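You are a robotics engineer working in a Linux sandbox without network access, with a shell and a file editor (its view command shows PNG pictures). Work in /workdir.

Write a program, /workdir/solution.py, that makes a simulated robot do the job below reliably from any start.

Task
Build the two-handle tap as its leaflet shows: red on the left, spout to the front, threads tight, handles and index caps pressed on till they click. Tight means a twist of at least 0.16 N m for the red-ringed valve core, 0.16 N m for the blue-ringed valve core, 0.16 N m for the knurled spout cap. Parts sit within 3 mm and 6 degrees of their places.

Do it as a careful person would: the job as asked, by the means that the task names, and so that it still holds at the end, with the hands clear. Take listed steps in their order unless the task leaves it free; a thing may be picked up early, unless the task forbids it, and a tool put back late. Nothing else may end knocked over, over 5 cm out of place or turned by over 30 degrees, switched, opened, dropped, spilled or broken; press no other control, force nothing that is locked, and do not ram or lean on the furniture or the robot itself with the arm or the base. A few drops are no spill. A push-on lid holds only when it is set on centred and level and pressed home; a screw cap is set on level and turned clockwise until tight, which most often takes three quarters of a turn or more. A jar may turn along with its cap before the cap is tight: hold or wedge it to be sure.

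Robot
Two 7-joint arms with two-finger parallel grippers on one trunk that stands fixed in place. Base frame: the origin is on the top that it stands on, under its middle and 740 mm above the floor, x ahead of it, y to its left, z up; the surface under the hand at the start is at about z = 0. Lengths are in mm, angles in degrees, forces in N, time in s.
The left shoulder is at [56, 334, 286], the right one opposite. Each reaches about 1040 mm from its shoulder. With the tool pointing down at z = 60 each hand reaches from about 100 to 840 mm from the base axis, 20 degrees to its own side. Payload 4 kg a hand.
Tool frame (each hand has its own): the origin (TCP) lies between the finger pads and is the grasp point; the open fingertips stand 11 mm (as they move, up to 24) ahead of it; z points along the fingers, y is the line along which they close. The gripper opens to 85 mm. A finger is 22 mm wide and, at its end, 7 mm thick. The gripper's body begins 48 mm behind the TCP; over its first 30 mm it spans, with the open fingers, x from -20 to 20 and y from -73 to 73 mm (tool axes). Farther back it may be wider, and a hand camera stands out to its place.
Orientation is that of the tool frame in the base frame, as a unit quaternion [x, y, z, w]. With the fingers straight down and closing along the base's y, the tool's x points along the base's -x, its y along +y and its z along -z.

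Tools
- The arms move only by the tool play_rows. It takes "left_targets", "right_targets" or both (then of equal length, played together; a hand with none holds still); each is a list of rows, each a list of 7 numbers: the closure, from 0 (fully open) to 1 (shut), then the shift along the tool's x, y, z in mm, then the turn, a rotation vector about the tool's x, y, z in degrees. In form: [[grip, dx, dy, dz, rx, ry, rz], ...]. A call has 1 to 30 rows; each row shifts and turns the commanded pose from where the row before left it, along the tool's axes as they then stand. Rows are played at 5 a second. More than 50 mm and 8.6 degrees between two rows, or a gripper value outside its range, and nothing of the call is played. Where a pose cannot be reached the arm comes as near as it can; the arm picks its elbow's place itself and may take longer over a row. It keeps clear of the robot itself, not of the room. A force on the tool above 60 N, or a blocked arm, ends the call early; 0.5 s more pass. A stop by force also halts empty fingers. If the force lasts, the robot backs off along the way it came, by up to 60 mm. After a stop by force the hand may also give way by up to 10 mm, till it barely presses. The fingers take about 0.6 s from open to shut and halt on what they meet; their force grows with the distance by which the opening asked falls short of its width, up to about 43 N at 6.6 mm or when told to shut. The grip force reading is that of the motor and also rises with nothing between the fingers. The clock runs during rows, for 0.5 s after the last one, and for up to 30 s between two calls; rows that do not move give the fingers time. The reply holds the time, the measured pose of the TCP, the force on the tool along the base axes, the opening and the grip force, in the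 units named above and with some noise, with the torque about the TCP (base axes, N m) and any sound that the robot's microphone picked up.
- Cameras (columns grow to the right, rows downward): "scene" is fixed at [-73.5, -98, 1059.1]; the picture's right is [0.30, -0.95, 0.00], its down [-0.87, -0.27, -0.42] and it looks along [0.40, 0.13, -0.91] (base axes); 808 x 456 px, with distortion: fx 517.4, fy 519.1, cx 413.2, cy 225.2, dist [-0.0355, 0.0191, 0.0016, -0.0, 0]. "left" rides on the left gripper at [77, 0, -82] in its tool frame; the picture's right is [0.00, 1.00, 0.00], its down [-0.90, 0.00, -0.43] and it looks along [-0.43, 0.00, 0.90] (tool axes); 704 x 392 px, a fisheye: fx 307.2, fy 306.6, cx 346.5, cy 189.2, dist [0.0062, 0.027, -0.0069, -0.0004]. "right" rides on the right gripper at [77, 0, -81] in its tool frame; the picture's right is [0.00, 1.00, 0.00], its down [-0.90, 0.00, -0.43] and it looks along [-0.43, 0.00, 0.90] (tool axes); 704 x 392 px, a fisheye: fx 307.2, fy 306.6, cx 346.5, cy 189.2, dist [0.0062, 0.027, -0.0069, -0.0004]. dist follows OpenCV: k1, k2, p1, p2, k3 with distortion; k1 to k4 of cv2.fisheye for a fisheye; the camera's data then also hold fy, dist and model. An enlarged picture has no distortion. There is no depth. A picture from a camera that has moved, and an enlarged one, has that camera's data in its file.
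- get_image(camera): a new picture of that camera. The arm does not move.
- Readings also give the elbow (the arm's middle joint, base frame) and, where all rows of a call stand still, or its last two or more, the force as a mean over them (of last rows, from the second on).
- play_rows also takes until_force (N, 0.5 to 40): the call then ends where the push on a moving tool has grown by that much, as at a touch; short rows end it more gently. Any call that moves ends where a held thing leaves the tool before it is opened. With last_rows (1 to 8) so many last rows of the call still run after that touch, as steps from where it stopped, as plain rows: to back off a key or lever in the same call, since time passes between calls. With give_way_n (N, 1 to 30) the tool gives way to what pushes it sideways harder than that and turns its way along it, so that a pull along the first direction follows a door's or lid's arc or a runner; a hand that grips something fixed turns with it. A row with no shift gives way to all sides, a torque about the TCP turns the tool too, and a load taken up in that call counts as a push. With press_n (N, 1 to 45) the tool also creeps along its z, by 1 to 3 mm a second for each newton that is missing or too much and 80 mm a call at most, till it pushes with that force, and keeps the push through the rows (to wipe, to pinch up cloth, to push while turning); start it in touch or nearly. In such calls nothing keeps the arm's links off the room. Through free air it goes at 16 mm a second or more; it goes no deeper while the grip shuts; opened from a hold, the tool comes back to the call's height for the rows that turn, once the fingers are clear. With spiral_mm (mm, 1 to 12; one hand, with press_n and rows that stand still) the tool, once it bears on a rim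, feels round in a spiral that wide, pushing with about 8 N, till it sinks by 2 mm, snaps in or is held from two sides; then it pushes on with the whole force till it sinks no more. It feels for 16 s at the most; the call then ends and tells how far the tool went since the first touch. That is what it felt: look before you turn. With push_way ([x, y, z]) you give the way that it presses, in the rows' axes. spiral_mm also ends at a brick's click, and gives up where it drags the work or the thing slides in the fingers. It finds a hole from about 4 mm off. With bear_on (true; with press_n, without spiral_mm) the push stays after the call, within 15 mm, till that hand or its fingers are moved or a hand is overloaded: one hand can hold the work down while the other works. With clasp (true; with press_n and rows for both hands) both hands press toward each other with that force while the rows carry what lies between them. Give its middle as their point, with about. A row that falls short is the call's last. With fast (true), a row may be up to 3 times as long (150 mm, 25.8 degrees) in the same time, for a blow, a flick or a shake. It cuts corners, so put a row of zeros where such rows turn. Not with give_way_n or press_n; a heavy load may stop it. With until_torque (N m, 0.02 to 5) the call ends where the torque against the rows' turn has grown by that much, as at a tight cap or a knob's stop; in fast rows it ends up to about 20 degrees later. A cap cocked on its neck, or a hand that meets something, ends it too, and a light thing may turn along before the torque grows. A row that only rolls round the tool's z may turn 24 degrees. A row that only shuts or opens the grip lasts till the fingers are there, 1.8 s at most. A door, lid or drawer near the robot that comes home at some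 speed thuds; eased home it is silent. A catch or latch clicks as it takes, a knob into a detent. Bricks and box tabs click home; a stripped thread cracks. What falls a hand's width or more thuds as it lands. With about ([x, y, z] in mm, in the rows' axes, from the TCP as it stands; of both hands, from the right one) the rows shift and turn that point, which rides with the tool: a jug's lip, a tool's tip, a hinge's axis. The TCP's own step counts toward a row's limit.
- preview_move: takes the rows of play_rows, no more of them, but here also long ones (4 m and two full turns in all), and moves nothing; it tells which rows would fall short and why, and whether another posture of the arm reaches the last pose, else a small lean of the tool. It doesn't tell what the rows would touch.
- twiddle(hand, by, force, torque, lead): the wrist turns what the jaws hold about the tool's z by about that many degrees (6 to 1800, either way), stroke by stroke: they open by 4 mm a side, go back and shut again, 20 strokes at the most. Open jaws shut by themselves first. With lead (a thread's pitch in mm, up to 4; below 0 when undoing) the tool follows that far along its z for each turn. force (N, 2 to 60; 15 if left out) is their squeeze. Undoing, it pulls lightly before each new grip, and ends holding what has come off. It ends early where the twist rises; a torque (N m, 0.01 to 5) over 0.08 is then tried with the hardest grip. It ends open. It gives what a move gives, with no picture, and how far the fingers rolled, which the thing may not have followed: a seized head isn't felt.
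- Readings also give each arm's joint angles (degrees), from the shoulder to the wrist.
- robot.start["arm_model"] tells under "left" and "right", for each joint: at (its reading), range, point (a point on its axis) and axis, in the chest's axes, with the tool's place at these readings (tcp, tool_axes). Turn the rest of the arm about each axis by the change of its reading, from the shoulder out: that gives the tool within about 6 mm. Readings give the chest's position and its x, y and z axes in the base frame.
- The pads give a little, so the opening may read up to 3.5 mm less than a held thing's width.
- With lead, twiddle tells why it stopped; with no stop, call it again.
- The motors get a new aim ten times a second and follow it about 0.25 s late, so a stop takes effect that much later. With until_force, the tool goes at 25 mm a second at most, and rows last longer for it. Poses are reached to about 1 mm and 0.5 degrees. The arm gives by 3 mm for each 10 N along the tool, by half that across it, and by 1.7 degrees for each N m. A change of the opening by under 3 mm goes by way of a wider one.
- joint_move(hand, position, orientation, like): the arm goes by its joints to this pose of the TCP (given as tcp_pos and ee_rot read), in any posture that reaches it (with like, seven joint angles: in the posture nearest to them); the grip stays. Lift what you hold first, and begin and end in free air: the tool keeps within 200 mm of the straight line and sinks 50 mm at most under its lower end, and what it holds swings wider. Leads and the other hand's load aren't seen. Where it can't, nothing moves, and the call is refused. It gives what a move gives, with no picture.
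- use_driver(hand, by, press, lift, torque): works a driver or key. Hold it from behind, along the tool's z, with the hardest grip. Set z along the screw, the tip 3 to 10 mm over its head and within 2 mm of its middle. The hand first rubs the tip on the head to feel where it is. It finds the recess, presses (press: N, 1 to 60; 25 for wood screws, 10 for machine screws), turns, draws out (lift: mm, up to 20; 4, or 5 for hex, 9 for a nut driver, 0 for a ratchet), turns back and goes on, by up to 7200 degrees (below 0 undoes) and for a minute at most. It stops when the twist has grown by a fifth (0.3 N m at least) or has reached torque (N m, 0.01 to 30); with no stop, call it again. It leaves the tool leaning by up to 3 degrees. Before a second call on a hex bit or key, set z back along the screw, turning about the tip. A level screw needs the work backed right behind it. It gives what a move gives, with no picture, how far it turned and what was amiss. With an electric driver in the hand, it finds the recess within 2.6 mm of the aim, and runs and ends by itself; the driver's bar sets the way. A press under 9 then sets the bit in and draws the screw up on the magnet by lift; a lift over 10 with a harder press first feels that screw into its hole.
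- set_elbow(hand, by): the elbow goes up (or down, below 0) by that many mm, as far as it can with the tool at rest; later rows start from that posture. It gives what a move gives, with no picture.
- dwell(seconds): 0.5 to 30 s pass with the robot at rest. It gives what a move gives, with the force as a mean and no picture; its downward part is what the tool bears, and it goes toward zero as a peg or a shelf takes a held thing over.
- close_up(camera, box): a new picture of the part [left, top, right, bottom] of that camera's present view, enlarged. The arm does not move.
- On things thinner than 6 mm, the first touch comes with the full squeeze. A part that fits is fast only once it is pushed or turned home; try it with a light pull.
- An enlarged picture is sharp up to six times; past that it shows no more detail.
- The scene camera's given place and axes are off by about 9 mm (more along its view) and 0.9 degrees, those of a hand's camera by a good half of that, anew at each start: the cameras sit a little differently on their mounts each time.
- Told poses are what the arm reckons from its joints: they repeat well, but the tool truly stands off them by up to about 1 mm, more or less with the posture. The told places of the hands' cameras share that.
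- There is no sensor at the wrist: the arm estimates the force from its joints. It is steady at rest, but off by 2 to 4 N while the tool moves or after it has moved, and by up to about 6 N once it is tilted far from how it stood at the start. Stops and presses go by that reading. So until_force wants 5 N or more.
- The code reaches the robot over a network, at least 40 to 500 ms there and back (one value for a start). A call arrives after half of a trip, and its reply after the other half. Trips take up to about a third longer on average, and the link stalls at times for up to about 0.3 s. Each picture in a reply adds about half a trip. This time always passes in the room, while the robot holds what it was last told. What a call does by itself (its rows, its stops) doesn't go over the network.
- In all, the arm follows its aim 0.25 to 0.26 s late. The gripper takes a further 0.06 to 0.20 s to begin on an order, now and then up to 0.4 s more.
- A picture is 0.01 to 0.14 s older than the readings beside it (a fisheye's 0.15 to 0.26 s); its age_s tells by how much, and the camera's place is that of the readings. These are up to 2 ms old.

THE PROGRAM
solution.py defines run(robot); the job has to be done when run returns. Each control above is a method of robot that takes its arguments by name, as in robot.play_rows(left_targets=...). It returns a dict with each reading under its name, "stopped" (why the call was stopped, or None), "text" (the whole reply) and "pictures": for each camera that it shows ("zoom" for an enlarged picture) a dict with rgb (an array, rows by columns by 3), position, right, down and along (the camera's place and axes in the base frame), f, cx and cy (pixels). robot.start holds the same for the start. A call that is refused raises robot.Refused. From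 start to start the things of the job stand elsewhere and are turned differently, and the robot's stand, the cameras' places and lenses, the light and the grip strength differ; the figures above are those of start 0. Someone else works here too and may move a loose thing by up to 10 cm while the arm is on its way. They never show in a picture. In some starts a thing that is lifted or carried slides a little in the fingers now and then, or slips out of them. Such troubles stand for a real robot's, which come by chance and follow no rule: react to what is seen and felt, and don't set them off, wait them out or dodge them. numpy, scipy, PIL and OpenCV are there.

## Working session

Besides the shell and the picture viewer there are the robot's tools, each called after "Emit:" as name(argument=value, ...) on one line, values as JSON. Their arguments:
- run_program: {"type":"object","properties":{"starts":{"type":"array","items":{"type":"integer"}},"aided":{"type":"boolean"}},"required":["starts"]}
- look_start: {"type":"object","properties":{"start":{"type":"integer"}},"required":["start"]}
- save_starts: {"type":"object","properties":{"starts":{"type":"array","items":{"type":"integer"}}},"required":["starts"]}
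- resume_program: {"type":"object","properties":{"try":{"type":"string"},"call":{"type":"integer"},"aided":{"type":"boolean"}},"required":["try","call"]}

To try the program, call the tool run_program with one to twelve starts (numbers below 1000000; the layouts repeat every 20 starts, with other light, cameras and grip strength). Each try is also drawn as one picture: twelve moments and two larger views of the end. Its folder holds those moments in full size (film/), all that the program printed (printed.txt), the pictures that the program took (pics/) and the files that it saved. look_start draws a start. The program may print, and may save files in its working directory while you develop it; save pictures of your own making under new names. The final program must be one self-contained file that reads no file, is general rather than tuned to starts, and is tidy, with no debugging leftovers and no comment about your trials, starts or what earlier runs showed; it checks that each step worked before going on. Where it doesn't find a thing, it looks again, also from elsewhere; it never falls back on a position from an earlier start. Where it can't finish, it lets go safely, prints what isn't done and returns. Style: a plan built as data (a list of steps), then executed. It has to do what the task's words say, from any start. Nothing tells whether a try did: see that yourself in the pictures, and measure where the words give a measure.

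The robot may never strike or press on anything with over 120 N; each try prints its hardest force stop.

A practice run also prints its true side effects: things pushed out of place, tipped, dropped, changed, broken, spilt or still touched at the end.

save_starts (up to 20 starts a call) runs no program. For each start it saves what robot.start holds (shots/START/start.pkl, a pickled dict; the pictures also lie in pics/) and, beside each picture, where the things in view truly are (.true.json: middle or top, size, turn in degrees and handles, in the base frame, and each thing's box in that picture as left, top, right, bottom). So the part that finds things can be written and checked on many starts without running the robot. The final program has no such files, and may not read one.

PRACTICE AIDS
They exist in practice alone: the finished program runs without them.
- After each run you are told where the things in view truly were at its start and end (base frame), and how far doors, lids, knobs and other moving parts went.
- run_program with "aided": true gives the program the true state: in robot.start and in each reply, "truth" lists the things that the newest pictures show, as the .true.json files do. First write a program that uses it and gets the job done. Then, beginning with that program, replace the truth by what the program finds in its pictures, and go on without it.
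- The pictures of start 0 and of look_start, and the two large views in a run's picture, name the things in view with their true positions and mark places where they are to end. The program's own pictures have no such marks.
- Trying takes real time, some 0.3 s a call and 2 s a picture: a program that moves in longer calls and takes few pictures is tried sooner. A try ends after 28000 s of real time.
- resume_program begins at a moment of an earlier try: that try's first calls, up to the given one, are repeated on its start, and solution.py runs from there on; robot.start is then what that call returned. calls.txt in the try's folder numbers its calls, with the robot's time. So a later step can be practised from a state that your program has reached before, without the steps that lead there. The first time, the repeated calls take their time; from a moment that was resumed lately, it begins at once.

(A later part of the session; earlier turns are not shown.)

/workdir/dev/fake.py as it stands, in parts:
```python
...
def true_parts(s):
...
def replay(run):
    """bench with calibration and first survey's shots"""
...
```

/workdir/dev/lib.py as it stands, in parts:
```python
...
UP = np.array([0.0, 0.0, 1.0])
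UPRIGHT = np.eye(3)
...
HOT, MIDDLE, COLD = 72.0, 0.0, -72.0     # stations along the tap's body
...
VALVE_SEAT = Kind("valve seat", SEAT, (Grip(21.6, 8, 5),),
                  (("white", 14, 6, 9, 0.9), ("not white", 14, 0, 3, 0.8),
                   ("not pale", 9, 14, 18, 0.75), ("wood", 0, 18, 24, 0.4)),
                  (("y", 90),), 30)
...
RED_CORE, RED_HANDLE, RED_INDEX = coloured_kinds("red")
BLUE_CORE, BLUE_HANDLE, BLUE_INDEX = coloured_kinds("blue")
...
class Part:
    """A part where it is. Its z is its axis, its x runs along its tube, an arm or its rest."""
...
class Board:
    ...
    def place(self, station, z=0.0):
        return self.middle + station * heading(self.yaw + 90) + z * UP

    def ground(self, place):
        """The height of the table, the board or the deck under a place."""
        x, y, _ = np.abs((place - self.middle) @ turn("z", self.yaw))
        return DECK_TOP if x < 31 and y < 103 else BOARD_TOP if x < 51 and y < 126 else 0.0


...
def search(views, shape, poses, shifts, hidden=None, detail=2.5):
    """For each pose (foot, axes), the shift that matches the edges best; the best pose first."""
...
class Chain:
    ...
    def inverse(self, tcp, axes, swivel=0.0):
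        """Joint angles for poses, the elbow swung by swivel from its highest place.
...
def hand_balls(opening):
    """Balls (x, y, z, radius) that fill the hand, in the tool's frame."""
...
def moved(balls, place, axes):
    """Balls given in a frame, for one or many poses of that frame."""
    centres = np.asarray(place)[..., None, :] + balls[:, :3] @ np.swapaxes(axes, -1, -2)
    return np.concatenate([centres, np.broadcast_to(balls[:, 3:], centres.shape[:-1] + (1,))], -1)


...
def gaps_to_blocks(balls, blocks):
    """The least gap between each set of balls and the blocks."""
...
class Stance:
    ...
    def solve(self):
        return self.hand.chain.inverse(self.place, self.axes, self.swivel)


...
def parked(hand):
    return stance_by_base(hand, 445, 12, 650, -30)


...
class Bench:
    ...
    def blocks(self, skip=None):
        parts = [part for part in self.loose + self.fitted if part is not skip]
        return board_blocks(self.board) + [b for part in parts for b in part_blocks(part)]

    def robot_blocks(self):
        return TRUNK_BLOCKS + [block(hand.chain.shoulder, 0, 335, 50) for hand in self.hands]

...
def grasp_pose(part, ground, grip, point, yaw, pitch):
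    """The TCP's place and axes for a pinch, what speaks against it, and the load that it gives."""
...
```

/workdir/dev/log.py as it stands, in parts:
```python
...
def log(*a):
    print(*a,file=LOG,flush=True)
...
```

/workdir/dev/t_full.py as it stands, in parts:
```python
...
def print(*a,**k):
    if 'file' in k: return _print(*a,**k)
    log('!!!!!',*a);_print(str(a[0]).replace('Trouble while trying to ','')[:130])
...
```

```bash
cd /workdir && sed -n 112,160p runs/019_start45/log.txt | sed 's/by=\([0-9]*\) force=25 torque=0.4 lead=1.5/\1/' | cut -c1-230; echo; for s in 45 39 31 24 32; do echo == $s; grep "twiddle" runs/019_start$s/log.txt | sed 's/.*by=\([0-9]*\) force=25 torque=0.4 lead=1.5 > t[0-9]* p\[[-0-9.]*,[-0-9.]*,\([0-9.]*\)\].*o[0-9.]* fingers rolled: /\1 z\2 /; s/ strokes: /\//; s/stopped: the twist at the wrist rose to the torque asked for/TQ/; s/stopped: it turns too hard, or the strokes slip, at about/SLIP/;s/stopped: the grip shut on nothing/NONE/' | tr '\n' ';' | cut -c1-1500; echo; done
```

```text
   look_closely red-ringed valve core [317.6,285.2,0] yaw-2 tilt0 s0.92 q0.71 cpu0.3
  #87 rows l 9x[0.4,0.1,0,4.5] until_force=9 > t189 p[317.1,285.8,37.4] F[-0.9,1.6,-0.2] T-0.01 o48.3
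  #88 rows l 1x[1.0,0,0,0] > t191 p[317.2,285.7,37.3] F[-0.7,-0.2,0.5] T0.03 o30.0
  #89 rows l 6x[1.0,0,0,-17.2] > t193 p[317.4,285.9,140.4] F[0.8,0.7,-1.1] T-0.16 o30.0
   HELD red-ringed valve core [-0.3 -0.3 14.4] tilt 1 exp [-0.1 -0.  14.5]
  #90 jm l > t195 p[305.0,121.8,189.7] F[0.2,0.2,-1.8] T-0.16 o30.0 q[40,11,-1,119,0,50,-40]
  #91 cu l > pic28
   fit_held d[-0.4,0.3,0.3] lean0.2 q0.85 cpu0.1
  #92 rows l 16x[1.0,0,0,4.9] until_force=9 > t199 p[304.6,121.9,111.4] F[0,0.9,-0.4] T-0.05 o30.0
  #93 rows l 5x[1.0,0,0,2.8] until_force=8 > t201 p[305.1,121.8,100.3] F[-2.2,1.1,3.8] T0.08 o30.0
   lower foot z62.7 cpu0.0
  #94 twiddle l 1500 > t267 p[305.0,121.7,96.8] F[-0.2,0.9,0] T-0.14 o45.2 fingers rolled: 990.0 strokes: 6
  #95 twiddle l 1500 > t310 p[305.1,121.9,97.9] F[-0.3,-1.1,-0.1] T-0.14 o45.6 fingers rolled: 204.0 strokes: 4 stopped: the twist at the wrist rose to the torque asked for
  #96 rows l 1x[0.5,0,0,-1.5] > t310 p[305.2,122.1,98.8] F[1.2,-0.2,-1.8] T-0.1 o45.6
  #97 twiddle l 90 > t320 p[306.4,121.1,99.5] F[0.6,1.0,-0.7] T-0.03 o45.6 fingers rolled: 90.0 strokes: 2
  #98 twiddle l 1500 > t374 p[305.2,120.9,107.1] F[-1.3,0.6,-1.0] T-0.03 o16.0 fingers rolled: 410.0 strokes: 3 stopped: the grip shut on nothing
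  #99 twiddle l 1500 > t436 p[305.1,122.4,114.3] F[-0.5,1.0,-0.1] T-0.15 o25.1 fingers rolled: 900.0 strokes: 6
  #100 twiddle l 1500 > t508 p[305.0,121.9,119.0] F[-0.2,1.3,0.5] T0.02 o14.1 fingers rolled: 910.0 strokes: 6
!!!!! Trouble while trying to screw in the red core: the red-ringed valve core does not become tight
  #101 rows l 4x[0.8,-0.1,-0.1,-17.7] > t509 p[304.8,122.3,189.3] F[-0.5,0.5,-0.6] T-0.24 o14.1
  #102 rows l 1x[0,0,0,0] > t510 p[305.0,122.2,189.4] F[-0.8,0.9,-0.7] T-0.19 o85.1
  #103 cu l > pic29
   fit_on_station red-ringed valve core [304.9,121.8,58.1] yaw0 tilt0.0 q0.71 dz0.1 cpu0.2
   choose_grasp left [304.9,121.8,96.7] yaw-105 pitch-0 sw0 cost-17 gap48.5 pinch[0,0,18.5] cpu0.0
  #104 rows l 1x[0.4,0,0,0] > t512 p[305.0,122.2,189.4] F[-0.7,1.6,-1.1] T-0.17 o48.3
  #105 jm l > t518 p[305.3,121.9,210.5] F[-0.8,0.4,-1.1] T0.1 o48.3 q[37,9,-4,116,1,55,64]
  #106 rows l 24x[0.4,0,0,4.8] until_force=9 > t524 p[305.2,121.6,94.9] F[-1.6,1.7,-0.9] T0.01 o48.3
  #107 rows l 1x[1.0,0,0,0] > t525 p[304.9,121.7,94.9] F[-1.3,2.5,-0.5] T-0.02 o30.4
  #108 rows l 1x[1.0,0,0,-1.6] until_force=8 > t526 p[304.9,121.7,94.9] F[0,2.2,-4.7] T-0.02 o30.4
   HELD red-ringed valve core [-0.3 -0.  13.9] tilt -0 exp [-0.1 -0.  14. ]
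   lower foot z58.1 cpu0.0
  #109 twiddle l 1500 > t560 p[305.9,122.1,98.3] F[0.6,1.5,0.6] T0.08 o45.2 fingers rolled: 228.0 strokes: 4 stopped: it turns too hard, or the strokes slip, at about 0.38 N m
  #110 rows l 1x[0.5,0,0,-1.5] > t561 p[306.5,122.1,99.8] F[-0.8,1.1,-1.0] T0.09 o45.2
  #111 twiddle l 90 > t571 p[305.2,120.7,100.6] F[-0.9,1.6,-0.6] T0.05 o45.2 fingers rolled: 90.0 strokes: 2
  #112 twiddle l 1500 > t614 p[305.1,122.0,107.0] F[0.4,-1.5,-2.5] T-0.06 o16.0 fingers rolled: 197.0 strokes: 3 stopped: the grip shut on nothing
  #113 twiddle l 1500 > t676 p[305.1,122.3,111.5] F[-0.9,-0.5,1.0] T-0.2 o25.1 fingers rolled: 890.0 strokes: 6
  #114 twiddle l 1500 > t708 p[305.0,122.0,114.5] F[-0.8,-0.1,0.3] T-0.19 o8.0 fingers rolled: 190.0 strokes: 2 stopped: the grip shut on nothing
  #115 twiddle l 1500 > t769 p[305.0,121.7,119.1] F[-1.4,1.5,0.1] T-0.01 o14.1 fingers rolled: 900.0 strokes: 6
!!!!! Trouble while trying to screw in the red core: the red-ringed valve core does not become tight
  #116 rows l 5x[0.8,0.2,-0.1,-18.3] > t770 p[304.3,122.3,210.2] F[-2.0,-0.3,-1.6] T-0.16 o14.1
  #117 rows l 1x[0,0,0,0] > t772 p[304.3,122.3,209.9] F[-1.8,-0.5,-1.1] T-0.19 o84.7
  #118 cu l > pic30
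   fit_on_station red-ringed valve core [305.1,121.9,59.3] yaw-8 tilt0.0 q0.79 dz1.3 cpu0.2
   choose_grasp left [305.1,121.9,97.8] yaw-98 pitch-0 sw0 cost-17 gap48.5 pinch[0,0,18.5] cpu0.0
  #119 rows l 1x[0.4,0,0,0] > t773 p[304.3,122.1,211.0] F[-0.7,0,-1.0] T-0.1 o48.6
  #120 jm l > t780 p[305.4,121.6,209.5] F[-0.8,0.7,-0.9] T-0.18 o48.6 q[37,9,-3,116,0,54,57]
  #121 rows l 23x[0.4,0,0,5.0] until_force=9 > t785 p[305.2,121.7,94.9] F[-1.2,0.6,-1.4] T0.05 o48.6
  #122 rows l 1x[1.0,0,0,0] > t787 p[304.9,121.8,95.0] F[-2.3,2.0,0.2] T0.0 o30.4
  #123 rows l 1x[1.0,0,0,-0.4] until_force=8 > t788 p[304.9,121.8,95.0] F[-1.0,0.8,-2.7] T0.0 o30.4

== 45
1500 z96.8 990.0/6;1500 z97.9 204.0/4 TQ;90 z99.5 90.0/2;1500 z107.1 410.0/3 NONE;1500 z114.3 900.0/6;1500 z119.0 910.0/6;1500 z98.3 228.0/4 SLIP 0.38 N m;90 z100.6 90.0/2;1500 z107.0 197.0/3 NONE;1500 z111.5 890.0/6;1500 z114.5 190.0/2 NONE;1500 z119.1 900.0/6;1500 z96.4 254.0/4 SLIP 0.38 N m;90 z97.7 90.0/2;1500 z100.7 238.0/4 SLIP 0.37 N m;90 z107.6 90.0/2;1500 z108.3 190.0/4 SLIP 0.16 N m;1500 z109.7 184.0/4 SLIP 0.16 N m;1500 z110.6 164.0/4 SLIP 0.15 N m;1500 z97.0 183.0/4 TQ;90 z98.5 90.0/2;1500 z107.6 600.0/4;1500 z109.1 204.0/4 SLIP 0.14 N m;1500 z114.5 490.0/4 NONE;1500 z118.0 910.0/6;1500 z97.1 202.0/4 TQ;90 z98.2 90.0/2;1500 z106.8 489.0/4 NONE;1500 z114.3 870.0/6;1500 z117.8 800.0/7;1500 z121.8 820.0/6;1500 z97.5 202.0/4 SLIP 0.38 N m;90 z99.8 90.0/2;1500 z106.9 344.0/3 NONE;1500 z109.1 480.0/8 SLIP 0.15 N m;1500 z114.7 510.0/4 NONE;1500 z118.1 900.0/6;1500 z97.5 243.0/4 SLIP 0.37 N m;90 z99.1 90.0/2;1500 z106.8 390.0/3 NONE;1500 z115.2 910.0/6;1500 z119.8 900.0/6;1500 z122.6 596.0/8;1500 z98.4 441.0/5 SLIP 0.38 N m;90 z100.4 90.0/2;1500 z107.0 220.0/2 NONE;1500 z114.8 900.0/6;1500 z118.6 900.0/6;1500 z127.5 845.0/6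 NONE;1500 z96.1 176.0/4 TQ;90 z97.9 90.0/2;1500 z106.8 600.0/4 NONE;1500 z115.0 900.0/6;1500 z118.6 900.0/6;1500 z123.4 900.0/6;

== 39
1500 z97.3 900.0/6;1500 z96.4 180.0/4 TQ;90 z98.6 2.0/2 TQ;

== 31
1500 z97.5 980.0/6;1500 z97.9 95.0/3 TQ;90 z99.8 1.0/2 TQ;1500 z97.2 980.0/6;1500 z97.1 95.0/3 TQ;90 z99.3 13.0/2 TQ;1500 z133.0 930.0/6;1500 z131.3 515.0/5 TQ;90 z133.2 1.0/2 TQ;

== 24
1500 z96.6 880.0/6;1500 z96.3 193.0/4 TQ;90 z98.3 1.0/2 TQ;1500 z96.8 940.0/6;1500 z95.9 143.0/3 TQ;90 z97.9 2.0/2 TQ;1500 z133.5 930.0/6;1500 z131.6 516.0/5 TQ;90 z133.4 1.0/2 TQ;

== 32
1500 z96.3 920.0/6;1500 z96.0 143.0/3 TQ;90 z97.9 1.0/2 TQ;1500 z97.2 870.0/6;1500 z97.1 193.0/4 TQ;90 z99.0 1.0/2 TQ;1500 z132.9 950.0/6;1500 z130.9 476.0/6 TQ;90 z132.8 12.0/2 TQ;
```

```bash
cd /workdir && grep -A1 "twiddle" runs/016_start0/log.txt | grep -v '^--' | cut -c1-260 | head -40; grep -n "twiddle" -B3 -A12 dev/t_show.py | sed -n 1,40p | cut -c1-200
```

```text
  #317 twiddle r by=1500 force=25 torque=0.08 lead=1.5 > t938 p[355.1,71.8,94.8] F[-0.5,1.1,-0.5] T-0.16 o45.1 fingers rolled: 890.0 strokes: 6
   TRUTH red-ringed valve core [355.0, 72.0, 82.0] yaw 31.0 tilt 0
  #318 twiddle r by=1500 force=25 torque=0.08 lead=1.5 > t965 p[354.9,72.0,94.8] F[-0.3,0.4,1.2] T0.1 o45.1 fingers rolled: 143.0 strokes: 3 stopped: the twist at the wrist rose to the torque asked for
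   TRUTH red-ringed valve core [355.0, 72.0, 81.0] yaw -141.0 tilt 0
  #319 twiddle r by=1500 force=25 torque=0.08 lead=1.5 > t977 p[354.9,72.0,94.8] F[-0.4,1.3,0.5] T-0.02 o45.1 fingers rolled: 0.0 strokes: 2 stopped: the twist at the wrist rose to the torque asked for
   TRUTH red-ringed valve core [355.0, 72.0, 81.0] yaw -142.0 tilt 0
  #320 twiddle r by=300 force=25 torque=0.16 lead=1.5 > t990 p[354.9,72.1,94.8] F[-0.2,1.4,0.4] T-0.22 o44.8 fingers rolled: 2.0 strokes: 2 stopped: the twist at the wrist rose to the torque asked for
   TRUTH red-ringed valve core [355.0, 72.0, 81.0] yaw -147.0 tilt 0
  #321 twiddle r by=300 force=25 torque=0.3 lead=1.5 > t1003 p[355.1,72.2,94.6] F[-0.5,1.6,0.2] T0.04 o45.1 fingers rolled: 2.0 strokes: 2 stopped: the twist at the wrist rose to the torque asked for
   TRUTH red-ringed valve core [355.0, 72.0, 81.0] yaw -157.0 tilt 0
  #322 twiddle r by=300 force=25 torque=0.3 lead=1.5 > t1015 p[355.1,72.7,94.4] F[-0.3,1.3,0.5] T-0.36 o45.1 fingers rolled: 2.0 strokes: 2 stopped: the twist at the wrist rose to the torque asked for
   TRUTH red-ringed valve core [355.0, 72.0, 81.0] yaw -159.0 tilt 0
  #323 twiddle r by=300 force=25 torque=0.45 lead=1.5 > t1028 p[355.3,72.9,94.5] F[-0.3,0.3,0.3] T-0.01 o45.1 fingers rolled: 2.0 strokes: 2 stopped: the twist at the wrist rose to the torque asked for
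   TRUTH red-ringed valve core [355.0, 72.0, 81.0] yaw -159.0 tilt 0
  #324 twiddle r by=300 force=25 torque=0.6 lead=1.5 > t1052 p[356.2,72.5,94.3] F[-0.7,0.8,-0.5] T-0.1 o45.1 fingers rolled: 34.0 strokes: 2 stopped: the twist at the wrist rose to the torque asked for
   TRUTH red-ringed valve core [355.0, 72.0, 81.0] yaw -160.0 tilt 0
  #325 twiddle r by=300 force=25 torque=0.9 lead=1.5 > t1085 p[354.9,71.9,95.4] F[0.2,1.7,1.5] T-0.1 o45.1 fingers rolled: 182.0 strokes: 4 stopped: it turns too hard, or the strokes slip, at about 0.73 N m
   TRUTH red-ringed valve core [355.0, 72.0, 81.0] yaw -159.0 tilt 0
  #326 twiddle r by=300 force=25 torque=1.5 lead=1.5 > t1115 p[355.9,72.0,96.1] F[-2.0,2.1,-0.3] T0.14 o45.1 fingers rolled: 160.0 strokes: 4 stopped: it turns too hard, or the strokes slip, at about 0.74 N m
   TRUTH red-ringed valve core [355.0, 72.0, 81.0] yaw -160.0 tilt 0
  #327 twiddle r by=300 force=25 torque=2.5 lead=1.5 > t1145 p[355.5,72.0,97.2] F[-0.6,2.1,-1.0] T-0.09 o45.1 fingers rolled: 140.0 strokes: 4 stopped: it turns too hard, or the strokes slip, at about 0.76 N m
   TRUTH red-ringed valve core [355.0, 72.0, 81.0] yaw -157.0 tilt 0
67-        h.slide(zt(home-(0 if how=='drop' else 3)),pace=3,until_force=8)
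68-        if how=='screw':
69-            for T in (0.08,0.08,0.08,0.16,0.3,0.3,0.45,0.6,0.9,1.5,2.5):
70:                r=h.take(h.call('twiddle',hand=h.side,by=1500 if T<0.1 else 300,force=25,torque=T,lead=1.5));h.aim_here();h.gap=h.opening;robot.tr(kind.name,h.place)
71-        let_go(h);lift(h,190);h.set_gap(85)
```

```bash
cd /workdir; cat dev/fake.py; grep -m1 take_stock runs/019_start39/log.txt | cut -c1-900; grep get_ready runs/019_start39/log.txt | cut -c1-300
```

```text
import sys; sys.path.insert(0,'/workdir/dev')
from prof import *
import lib
lib.note=lambda *a:None
KINDS=[VALVE_SEAT,VALVE_SEAT,RED_CORE,BLUE_CORE,CHROME_SHROUD,CHROME_SHROUD,SLIDE_RING,SPOUT,SPOUT_CAP,RED_HANDLE,BLUE_HANDLE,RED_INDEX,BLUE_INDEX]
class FakeRobot:
    class Refused(Exception): pass
    def __init__(s,start): s.start=pickle.load(open(f'/workdir/shots/{start%40}/start.pkl','rb'))
def true_parts(s):
    out=[]
    for t in truth(s):
        k=[k for k in KINDS if k.name==t['name']]
        if not k: continue
        k=k[0];c=np.array(t['centre'],float);yaw=t['yaw']
        if k is SPOUT: yaw-=90;c=c-60*heading(yaw)
        out.append((k,at(c,7 if k is SLIDE_RING else 0),turn("z",yaw+(90 if k is SLIDE_RING else 0))))
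    return out
def replay(run):
    """bench with calibration and first survey's shots"""
    s=int(run.split('start')[1]);b=Bench(FakeRobot(s),KINDS)
    f=f'/workdir/runs/{run}/cal.pkl'
    if os.path.exists(f):
        cal=pickle.load(open(f,'rb'))
        for h in b.hands:
            h.mount,h.drift,m,y,h.camera_place,h.camera_axes=cal[h.side];h.board=Board(m,y)
    shots=[shot(b,run,i,b.hands[(i//2)%2]) for i in range(8)]
    V=[View(p) for *_,p in shots]
    b.board=b.hands[1].board or max(map(spot_board,V),key=lambda x:x[0])[1]
    f=f'/workdir/runs/{run}/room.pkl'
    if not os.path.exists(f): pickle.dump(vars(spot_room(V)),open(f,'wb'))
    b.room=Room(**pickle.load(open(f,'rb')))
    return b,shots,s
def shot(b,run,i,h):
    p=load(zooms(run)[i]).picture;p['rgb']=np.ascontiguousarray(p['rgb'])
    told=View(p,drift=h.drift);h.axes=told.axes@h.camera_axes.T;h.place=told.origin-h.axes@h.camera_place
    return (h,moved(hand_balls(85),h.place,h.axes),p)
   take_stock blue index cap [267.7,-382.2,0] yaw10 tilt0 s1.09; blue-ringed valve core [188.4,19.2,0] yaw-9 tilt0 s0.99; slide ring [307.6,262.9,7.0] yaw-14 tilt0 s0.98; red index cap [207.0,303.2,0] yaw7 tilt0 s0.97; red-ringed valve core [342.6,-15.0,0] yaw0 tilt0 s0.94; knurled spout cap [452.0,248.6,0] yaw-0 tilt0 s0.87; swivel spout [354.4,-199.2,0] yaw-90 tilt0 s0.85; red-ringed cross handle [280.5,378.7,0] yaw11 tilt0 s0.84; blue-ringed cross handle [154.7,-199.5,0] yaw-14 tilt0 s0.83; chrome shroud [167.8,467.1,0] yaw5 tilt0 s0.77; chrome shroud [3.6,-115.7,0] yaw7 tilt0 s0.76; valve seat [298.1,-188.4,0] yaw15 tilt0 s0.74; valve seat [55.8,62.6,0] yaw-6 tilt0 s0.52 cpu17.8
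   get_ready [Board(middle=array([254.8,   0.2,   0. ]), yaw=np.float64(-0.06049808527099542)), Board(middle=array([254.6,   0.2,   0. ]), yaw=np.float64(0.13873393456714284))] cpu27.2
```

View /workdir/runs/019_start39/film.png

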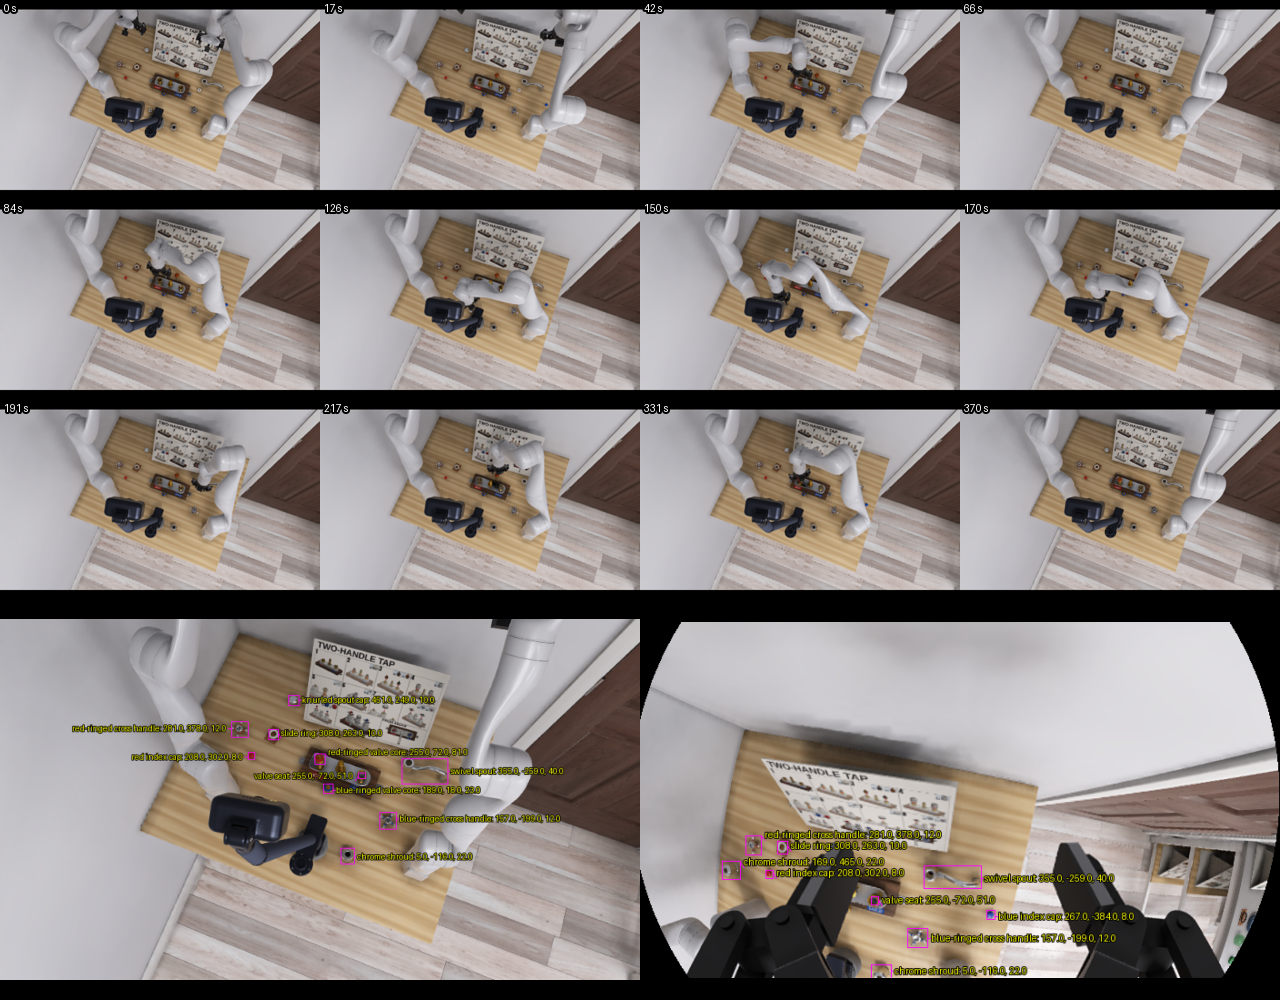

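```bash
cd /workdir && cat > /tmp/d.py <<'E'
import sys; sys.path.insert(0,'/workdir/dev')
from fake import *
b,_,s=replay('019_start39')
for h in b.hands: h.joints=parked(h).solve()[0]; h.place=parked(h).place
b.loose=[Part(*p) for p in true_parts(s) if p[0] not in (VALVE_SEAT,RED_CORE)]
b.fitted=[Part(RED_CORE,b.board.place(HOT,58),UPRIGHT)]
part=[p for p in b.loose if p.kind is BLUE_CORE][0]; part.foot=np.array([188.4,19.2,0])
print(b.board.ground(part.middle))
g=part.kind.grips[0]
for h in b.hands:
  for yaw in (0,15,-15,180,165,195):
   for pitch in (0,15,-15):
    pl,ax,c,l=grasp_pose(part,0,g,part.foot+18*UP,yaw,pitch)
    B=moved(hand_balls(39.5),pl,ax)
    gb=gaps_to_blocks(B[:,None],b.blocks(part));gr=gaps_to_blocks(B[:,None],b.robot_blocks())
    j,sp=h.chain.inverse(pl,ax,0)
    if h.side=='left':print(h.side,yaw,pitch,pl.round(0),round(c),'blocks',gb.min().round(1),hand_balls(39.5)[gb.argmin()].round(0),'robot',gr.min().round(1),hand_balls(39.5)[gr.argmin()].round(0),'spare',sp.round(0))
E
python /tmp/d.py
```

```text
0.0
left 0 0 [188.  19.  37.] 0 blocks 1.1 [ 80.   0. -96.  24.] robot 30.0 [-8. 23. 18.  4.] spare 18.0
left 0 15 [191.  19.  27.] 0 blocks -0.2 [   0.    0. -120.   43.] robot 30.0 [-8. 23. 18.  4.] spare 25.0
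left 0 -15 [186.  19.  27.] 0 blocks 1.3 [  8. -23.  18.   4.] robot 30.0 [-8. 23. 18.  4.] spare 13.0
left 15 0 [188.  19.  37.] 0 blocks -3.4 [ 4. 27. 10.  8.] robot 30.0 [-8. 23. 18.  4.] spare 18.0
left 15 15 [191.  20.  27.] 0 blocks -5.3 [ 4. 27. -1.  8.] robot 30.0 [-8. 23. 18.  4.] spare 21.0
left 15 -15 [186.  19.  27.] 0 blocks -4.3 [ 8. 23. 18.  4.] robot 30.0 [-8. 23. 18.  4.] spare 17.0
left -15 0 [188.  19.  37.] 0 blocks -5.2 [ 80.   0. -96.  24.] robot 30.0 [-8. 23. 18.  4.] spare 18.0
left -15 15 [191.  19.  27.] 0 blocks -5.4 [  4. -27.  -1.   8.] robot 30.0 [-8. 23. 18.  4.] spare 28.0
left -15 -15 [186.  20.  27.] 0 blocks -4.4 [  8. -23.  18.   4.] robot 30.0 [-8. 23. 18.  4.] spare 10.0
left 180 0 [188.  19.  37.] 0 blocks 3.1 [-4. 27. 10.  8.] robot 19.1 [ 80.   0. -96.  24.] spare 18.0
left 180 15 [186.  19.  27.] 0 blocks 1.3 [-8. 23. 18.  4.] robot -6.2 [ 80.   0. -96.  24.] spare 13.0
left 180 -15 [191.  19.  27.] 0 blocks -8.0 [-41.   0. -90.  17.] robot 30.0 [-8. 23. 18.  4.] spare 25.0
left 165 0 [188.  19.  37.] 0 blocks -3.6 [-4. 27. 10.  8.] robot 24.0 [ 80.   0. -96.  24.] spare 18.0
left 165 15 [186.  20.  27.] 0 blocks -4.4 [-8. 23. 18.  4.] robot 5.6 [ 80.   0. -96.  24.] spare 10.0
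left 165 -15 [191.  19.  27.] 0 blocks -19.3 [-41.   0. -90.  17.] robot 30.0 [-8. 23. 18.  4.] spare 23.0
left 195 0 [188.  19.  37.] 0 blocks -3.4 [ -4. -27.  10.   8.] robot 21.8 [ 80.   0. -96.  24.] spare 18.0
left 195 15 [186.  19.  27.] 0 blocks -4.3 [ -8. -23.  18.   4.] robot -2.6 [ 80.   0. -96.  24.] spare 17.0
left 195 -15 [191.  20.  27.] 0 blocks -5.3 [ -4. -27.  -1.   8.] robot 30.0 [-8. 23. 18.  4.] spare 21.0
```

```bash
cd /workdir && awk '/===== screw in the red/,/===== screw in the blue/' runs/019_start31/log.txt | grep -v "^  #" | cut -c1-150 | head -50
```

```text
===== screw in the red core cpu33
   choose_grasp right [173.3,389.4,27.2] yaw-38 pitch15 sw0 cost26 gap48.5 pinch[0,0,9.5] cpu0.1
   look_closely red-ringed valve core [170.5,391.4,0] yaw6 tilt0 s0.99 q0.88 cpu0.2
   choose_grasp right [172.4,389.8,27.2] yaw-39 pitch15 sw0 cost28 gap48.5 pinch[0,0,9.5] cpu0.1
   look_closely red-ringed valve core [170.3,390.1,0] yaw-5 tilt0 s0.99 q0.87 cpu0.2
   HELD red-ringed valve core [-0.9 -0.1  6.3] tilt -0 exp [0.  0.  5.7]
   fit_held d[-0.8,0.2,0.8] lean0.5 q0.80 cpu0.2
   MOVED red-ringed valve core -> [65.0, 190.0, 23.0] yaw 80.0 tilt 0
   set_down red-ringed valve core [64.5,190.0,0] yaw25 tilt0 s1.00 cpu1.4
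   choose_grasp right [64.5,190.0,36.5] yaw25 pitch-0 sw0 cost6 gap48.5 pinch[0,0,18.5] cpu0.1
   look_closely red-ringed valve core [65.3,190.0,0] yaw17 tilt0 s1.00 q0.84 cpu0.2
   choose_grasp right [67.7,189.5,27.2] yaw-13 pitch15 sw0 cost17 gap48.5 pinch[0,0,9.5] cpu0.1
   look_closely red-ringed valve core [65.5,189.8,0] yaw6 tilt0 s1.00 q0.81 cpu0.2
   HELD red-ringed valve core [-0.6 -0.3  5.6] tilt -0 exp [-0.7 -0.   5.4]
   fit_held d[-0.7,0.1,0.7] lean0.4 q0.77 cpu0.2
   set_down red-ringed valve core [65.9,190.2,0] yaw10 tilt0 s1.00 cpu0.9
   choose_grasp right [68.2,189.4,27.2] yaw-20 pitch15 sw0 cost17 gap48.5 pinch[0,0,9.5] cpu0.2
   look_closely red-ringed valve core [65.6,190.2,0] yaw7 tilt0 s1.00 q0.85 cpu0.2
   choose_grasp right [68.1,189.8,27.2] yaw-8 pitch15 sw0 cost17 gap48.5 pinch[0,0,9.5] cpu0.1
   look_closely red-ringed valve core [66.7,189.8,0] yaw5 tilt0 s1.00 q0.81 cpu0.2
   HELD red-ringed valve core [-0.8 -0.6  6.3] tilt -0 exp [-0.7  0.   6.1]
   fit_held d[-0.7,0.2,0.6] lean0.4 q0.83 cpu0.2
   set_down red-ringed valve core [64.9,190.5,0] yaw-5 tilt0 s1.00 cpu0.9
   choose_grasp right [67.2,189.6,27.2] yaw-20 pitch15 sw0 cost17 gap48.5 pinch[0,0,9.5] cpu0.2
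   look_closely red-ringed valve core [65.0,190.6,0] yaw0 tilt0 s1.00 q0.84 cpu0.3
   choose_grasp right [67.4,190.0,27.2] yaw-15 pitch15 sw0 cost17 gap48.5 pinch[0,0,9.5] cpu0.2
   look_closely red-ringed valve core [65.8,190.4,0] yaw-5 tilt0 s1.00 q0.81 cpu0.3
   HELD red-ringed valve core [-0.7 -0.   5.9] tilt -0 exp [-0.4  0.   5.3]
   fit_held d[-0.8,0.1,0.6] lean0.6 q0.82 cpu0.2
   set_down red-ringed valve core [65.1,190.0,0] yaw-5 tilt0 s1.00 cpu0.9
!!!!! Trouble while trying to screw in the red core: the red-ringed valve core does not stand so that it can be gripped
   choose_grasp right [67.4,189.2,27.2] yaw-20 pitch15 sw0 cost17 gap48.5 pinch[0,0,9.5] cpu0.2
   look_closely red-ringed valve core [65.4,190.0,0] yaw-5 tilt0 s1.00 q0.88 cpu0.2
   choose_grasp right [67.7,189.1,27.2] yaw-20 pitch15 sw0 cost17 gap48.5 pinch[0,0,9.5] cpu0.1
   look_closely red-ringed valve core [66.0,189.7,0] yaw-2 tilt0 s1.00 q0.82 cpu0.2
   HELD red-ringed valve core [ 0.4 -0.6  5.6] tilt -0 exp [0.1 0.  5.3]
   fit_held d[-0.8,0,0.5] lean0.7 q0.78 cpu0.2
   set_down red-ringed valve core [66.1,189.5,0] yaw-5 tilt0 s1.00 cpu0.9
   choose_grasp right [66.1,189.5,36.5] yaw25 pitch-0 sw0 cost5 gap48.5 pinch[0,0,18.5] cpu0.2
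   look_closely red-ringed valve core [67.1,189.5,0] yaw-12 tilt0 s1.00 q0.81 cpu0.2
   choose_grasp right [67.1,189.5,36.5] yaw153 pitch-0 sw0 cost7 gap48.5 pinch[0,0,18.5] cpu0.1
   look_closely red-ringed valve core [66.7,189.4,0] yaw-10 tilt0 s1.00 q0.81 cpu0.2
   HELD red-ringed valve core [-0.1  0.  14.1] tilt -0 exp [ 0.3 -0.  14.3]
   fit_held d[-0.2,0.1,0.3] lean0.2 q0.86 cpu0.2
   lower foot z62.5 cpu0.0
   fit_on_station red-ringed valve core [305.0,22.0,57.6] yaw0 tilt0.0 q0.74 dz-0.4 cpu0.2
===== screw in the blue core cpu45
```

```bash
cd /workdir && cat > dev/stats.py <<'E'
import sys,re,glob,numpy as np
from collections import defaultdict
np.set_printoptions(precision=2,suppress=True,linewidth=200)
D=defaultdict(list)
for f in sum((sorted(glob.glob(f'/workdir/runs/{a}*/log.txt')) for a in sys.argv[1:]),[]):
    run=f.split('/')[-2];step='';n=defaultdict(int)
    for l in open(f):
        if l.startswith('====='): step=re.sub(r' cpu\d+\s*','',l).split()[-1]; step='index' if 'index' in l else step
        m=re.search(r'pic(\d+)',l)
        if m: pic=m[1]
        m=re.match(r'   (look_closely|fit_held|fit_on_station) .*q(\d\.\d+)(?: dz(\S+))?',l)
        if m:
            D[m[1][:8],step].append((float(m[2]),run[:3]+'/'+run[9:]+':'+pic))
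            if m[3]: D['dz',step].append((float(m[3]),run[:3]+'/'+run[9:]+':'+pic))
        m=re.match(r'   lower foot z(\S+)',l)
        if m: D['lower',step].append((float(m[1]),run[:3]+'/'+run[9:]))
        for k in ('set_down','spiral','SLID','REFUSED','!!!!!','left the tool','thud','crack'):
            if k in l: n[k]+=1
    print(run,dict(n))
for k in sorted(D):
    v=sorted(D[k]);a=np.array([x[0] for x in v])
    print(*k,len(a),np.percentile(a,[0,10,50,100]),v[0][1],v[-1][1] if k[0] in('dz','lower') else '')
E
python dev/stats.py 019
```

```text
019_start24 {'set_down': 4, '!!!!!': 1}
019_start31 {'set_down': 10, '!!!!!': 3, 'left the tool': 1, 'SLID': 2, 'REFUSED': 1}
019_start32 {'set_down': 5, 'SLID': 2, '!!!!!': 1}
019_start39 {'set_down': 1, '!!!!!': 10}
019_start42 {'!!!!!': 3, 'set_down': 3, 'SLID': 3}
019_start45 {'!!!!!': 10}
dz cap 5 [-0.4 -0.4 -0.3  0.6] 019/24:63 019/32:63
dz core 17 [-0.4  -0.16  0.2   1.3 ] 019/31:47 019/45:30
dz cup 12 [-2.1  -1.66 -0.4   2.  ] 019/31:21 019/39:28
dz front 8 [-0.3  -0.23  0.4   0.7 ] 019/24:59 019/42:66
dz handle 8 [-0.5  -0.29  0.15  0.3 ] 019/31:79 019/42:75
dz index 11 [-3.4 -3.  -0.7  0.5] 019/31:95 019/42:86
dz ring 4 [-2.   -1.85 -1.3  -0.6 ] 019/32:54 019/24:54
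dz shroud 11 [-0.7 -0.5  0.   5.4] 019/24:46 019/42:41
dz spout 4 [-0.3  -0.15  0.25  0.6 ] 019/24:58 019/42:65
fit_held cap 4 [0.72 0.73 0.74 0.8 ] 019/31:74 
fit_held core 20 [0.77 0.78 0.82 0.93] 019/31:34 
fit_held cup 16 [0.89 0.89 0.93 0.96] 019/32:20 
fit_held handle 9 [0.85 0.88 0.9  0.91] 019/42:78 
fit_held index 15 [0.64 0.69 0.75 0.97] 019/42:89 
fit_held ring 4 [0.8  0.81 0.84 0.93] 019/42:60 
fit_held shroud 9 [0.72 0.76 0.8  0.84] 019/32:49 
fit_held spout 4 [0.63 0.66 0.76 0.85] 019/32:57 
fit_on_s cap 5 [0.63 0.63 0.67 0.78] 019/42:70 
fit_on_s core 17 [0.57 0.65 0.74 0.84] 019/32:35 
fit_on_s cup 12 [0.79 0.81 0.87 0.92] 019/42:21 
fit_on_s front 8 [0.56 0.59 0.67 0.72] 019/32:86 
fit_on_s handle 8 [0.57 0.6  0.64 0.76] 019/32:67 
fit_on_s index 11 [0.34 0.44 0.58 0.76] 019/31:96 
fit_on_s ring 4 [0.5  0.52 0.56 0.62] 019/42:61 
fit_on_s shroud 11 [0.19 0.21 0.65 0.79] 019/42:41 
fit_on_s spout 4 [0.66 0.66 0.68 0.73] 019/32:58 
look_clo cap 8 [0.66 0.68 0.77 0.85] 019/31:73 
look_clo core 40 [0.67 0.76 0.81 0.88] 019/39:30 
look_clo cup 32 [0.9  0.91 0.94 0.97] 019/31:23 
look_clo handle 18 [0.69 0.72 0.74 0.84] 019/42:77 
look_clo index 30 [0.23 0.6  0.78 0.92] 019/32:80 
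look_clo ring 8 [0.82 0.85 0.87 0.9 ] 019/32:51 
look_clo shroud 19 [0.67 0.71 0.79 0.91] 019/42:52 
look_clo spout 8 [0.2  0.2  0.55 0.69] 019/24:55 
lower cap 5 [104.6 106.8 110.2 110.8] 019/42 019/32
lower core 18 [58.1  58.17 62.1  62.7 ] 019/45 019/45
lower cup 12 [65.4  65.7  65.95 66.4 ] 019/31 019/39
lower handle 8 [89.8  89.87 90.65 90.7 ] 019/24 019/42
lower index 8 [106.6  108.91 110.45 110.9 ] 019/31 019/42
lower ring 4 [54.3  54.42 54.85 55.4 ] 019/31 019/32
lower shroud 8 [43.5  43.71 43.8  44.  ] 019/24 019/42
lower spout 4 [56.2  56.29 56.5  56.7 ] 019/42 019/31
```

```bash
cd /workdir && grep -n -B2 -A3 "left the tool" runs/019_start31/log.txt | cut -c1-220;  grep -n "REFUSED" runs/019_start31/log.txt | cut -c1-30,330-700; grep -n -B8 -A12 '!!!!! Trouble while trying to press' runs/019_start31/log.txt | grep -v "jm \|cu " | cut -c1-200; grep -h "SLID" -B1 runs/019_*/log.txt | cut -c1-170
```

```text
598-  #417 jm r > t1342 p[200.2,6.1,179.8] F[1.4,-0.8,0.7] T-0.12 o20.1 q[68,26,-2,100,4,68,8]
599-  #418 jm r > t1344 p[145.6,35.5,139.1] F[1.9,-0.4,1.5] T0.17 o20.1 q[76,31,-2,101,2,62,2]
600:  #419 rows r 28x[1.0,1.0,0,3.8] until_force=7 > t1348 p[146.1,35.9,83.2] F[0.6,-0.2,0.2] T0.02 o0.0 stopped in row 16: the held thing left the tool; the commanded pose is now the measured one
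601-  #420 rows r 14x[1.0,0.9,0,3.7] until_force=11 > t1351 p[146.0,36.3,42.7] F[2.1,-1.5,1.9] T-0.02 o0.0 stopped in row 14: TOUCH
602-   SLID blue index cap [-3.9 -4.  34.7] tilt 58 exp [-0.2  0.1 21.9]
603-  #421 rows r 1x[1.0,0,0,0] > t1353 p[146.0,36.4,42.8] F[1.9,-1.8,1.9] T-0.04 o0.0
663:  # joint_move left {'hand381135192976185, 0.16517382407453743]} REFUSED it found no way there; nothing moved
604-   MOVED blue index cap -> [140.0, 25.0, 10.0] yaw -35.0 tilt 57
605-  #422 rows r 10x[1.0,-2.3,0,-9.4] > t1356 p[146.1,36.4,139.6] F[1.4,-0.7,-0.1] T-0.17 o0.0
606-  #423 rows r 1x[0,0,0,0] > t1358 p[146.0,36.4,139.1] F[1.4,-1.4,-0.1] T-0.15 o85.2
607-   set_down blue index cap [145.2,30.9,0] yaw80 tilt0 s1.00 cpu0.8
608-   choose_grasp right [145.2,30.9,31.5] yaw65 pitch-0 sw0 cost-18 gap38 pinch[0,0,19.5] cpu0.1
611-   ! look_closely the blue index cap is not where it was
612:!!!!! Trouble while trying to press in the blue index cap: the blue index cap is not where it was
615-   fit_on_station blue index cap [305.0,-121.4,104.6] yaw0 tilt0.0 q0.44 dz-3.4 cpu0.4
616-   has_its_tint FALSE cpu0.1
619-   fit_on_station blue index cap [305.8,-122.0,105.0] yaw0 tilt0.0 q0.34 dz-3.0 cpu0.4
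622-   fit_on_station blue index cap [306.2,-123.0,107.1] yaw0 tilt0.0 q0.47 dz-0.9 cpu0.3
623-   has_its_tint FALSE cpu0.1
  #420 rows r 14x[1.0,0.9,0,3.7] until_force=11 > t1351 p[146.0,36.3,42.7] F[2.1,-1.5,1.9] T-0.02 o0.0 stopped in row 14: TOUCH
   SLID blue index cap [-3.9 -4.  34.7] tilt 58 exp [-0.2  0.1 21.9]
--
  #480 jm l > t1511 p[305.1,-121.7,190.1] F[-0.2,0,-0.2] T-0.17 o19.5 q[61,33,-1,83,0,64,-17]
   SLID blue index cap [ 0.2  0.3 26.1] tilt -0 exp [-0.5 -0.  23.4]
--
  #202 jm r > t693 p[305.3,-21.5,190.5] F[2.0,0.3,-2.0] T0.01 o39.2 q[51,19,0,106,0,55,-6]
   SLID chrome shroud [-0.5  0.1 16.5] tilt -0 exp [-0.7 -0.  14.8]
--
  #238 jm r > t781 p[304.8,49.4,201.5] F[2.0,0.5,-3.0] T-0.08 o32.5 q[58,25,1,95,0,60,-147]
   SLID swivel spout [-0.8 58.9 24.3] tilt 1 exp [-0.2 -0.  32.9]
--
  #212 rows l 22x[1.0,0,0,2.9] until_force=8 > t691 p[355.6,-99.8,75.9] F[-1.4,-0.4,2.9] T0.02 o32.8
   SLID slide ring [-0.7  0.3 17.9] tilt 7 exp [-0.2  0.2 18.4]
--
  #299 rows l 8x[1.0,0,0,0] press_n=25 > t1510 p[354.8,-28.1,114.0] F[-5.7,6.3,22.9] T0.2 o31.2
   SLID red-ringed cross handle [-0.  -0.2 12. ] tilt -1 exp [-0.5  0.2 14.5]
--
  #355 rows l 8x[1.0,0,0,0] press_n=25 > t1629 p[355.1,-28.2,137.8] F[-6.2,7.9,24.1] T0.1 o20.0 heard: snap
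   SLID red index cap [-0.9 -0.1 20.8] tilt -0 exp [-1.3  0.2 25.1]
```

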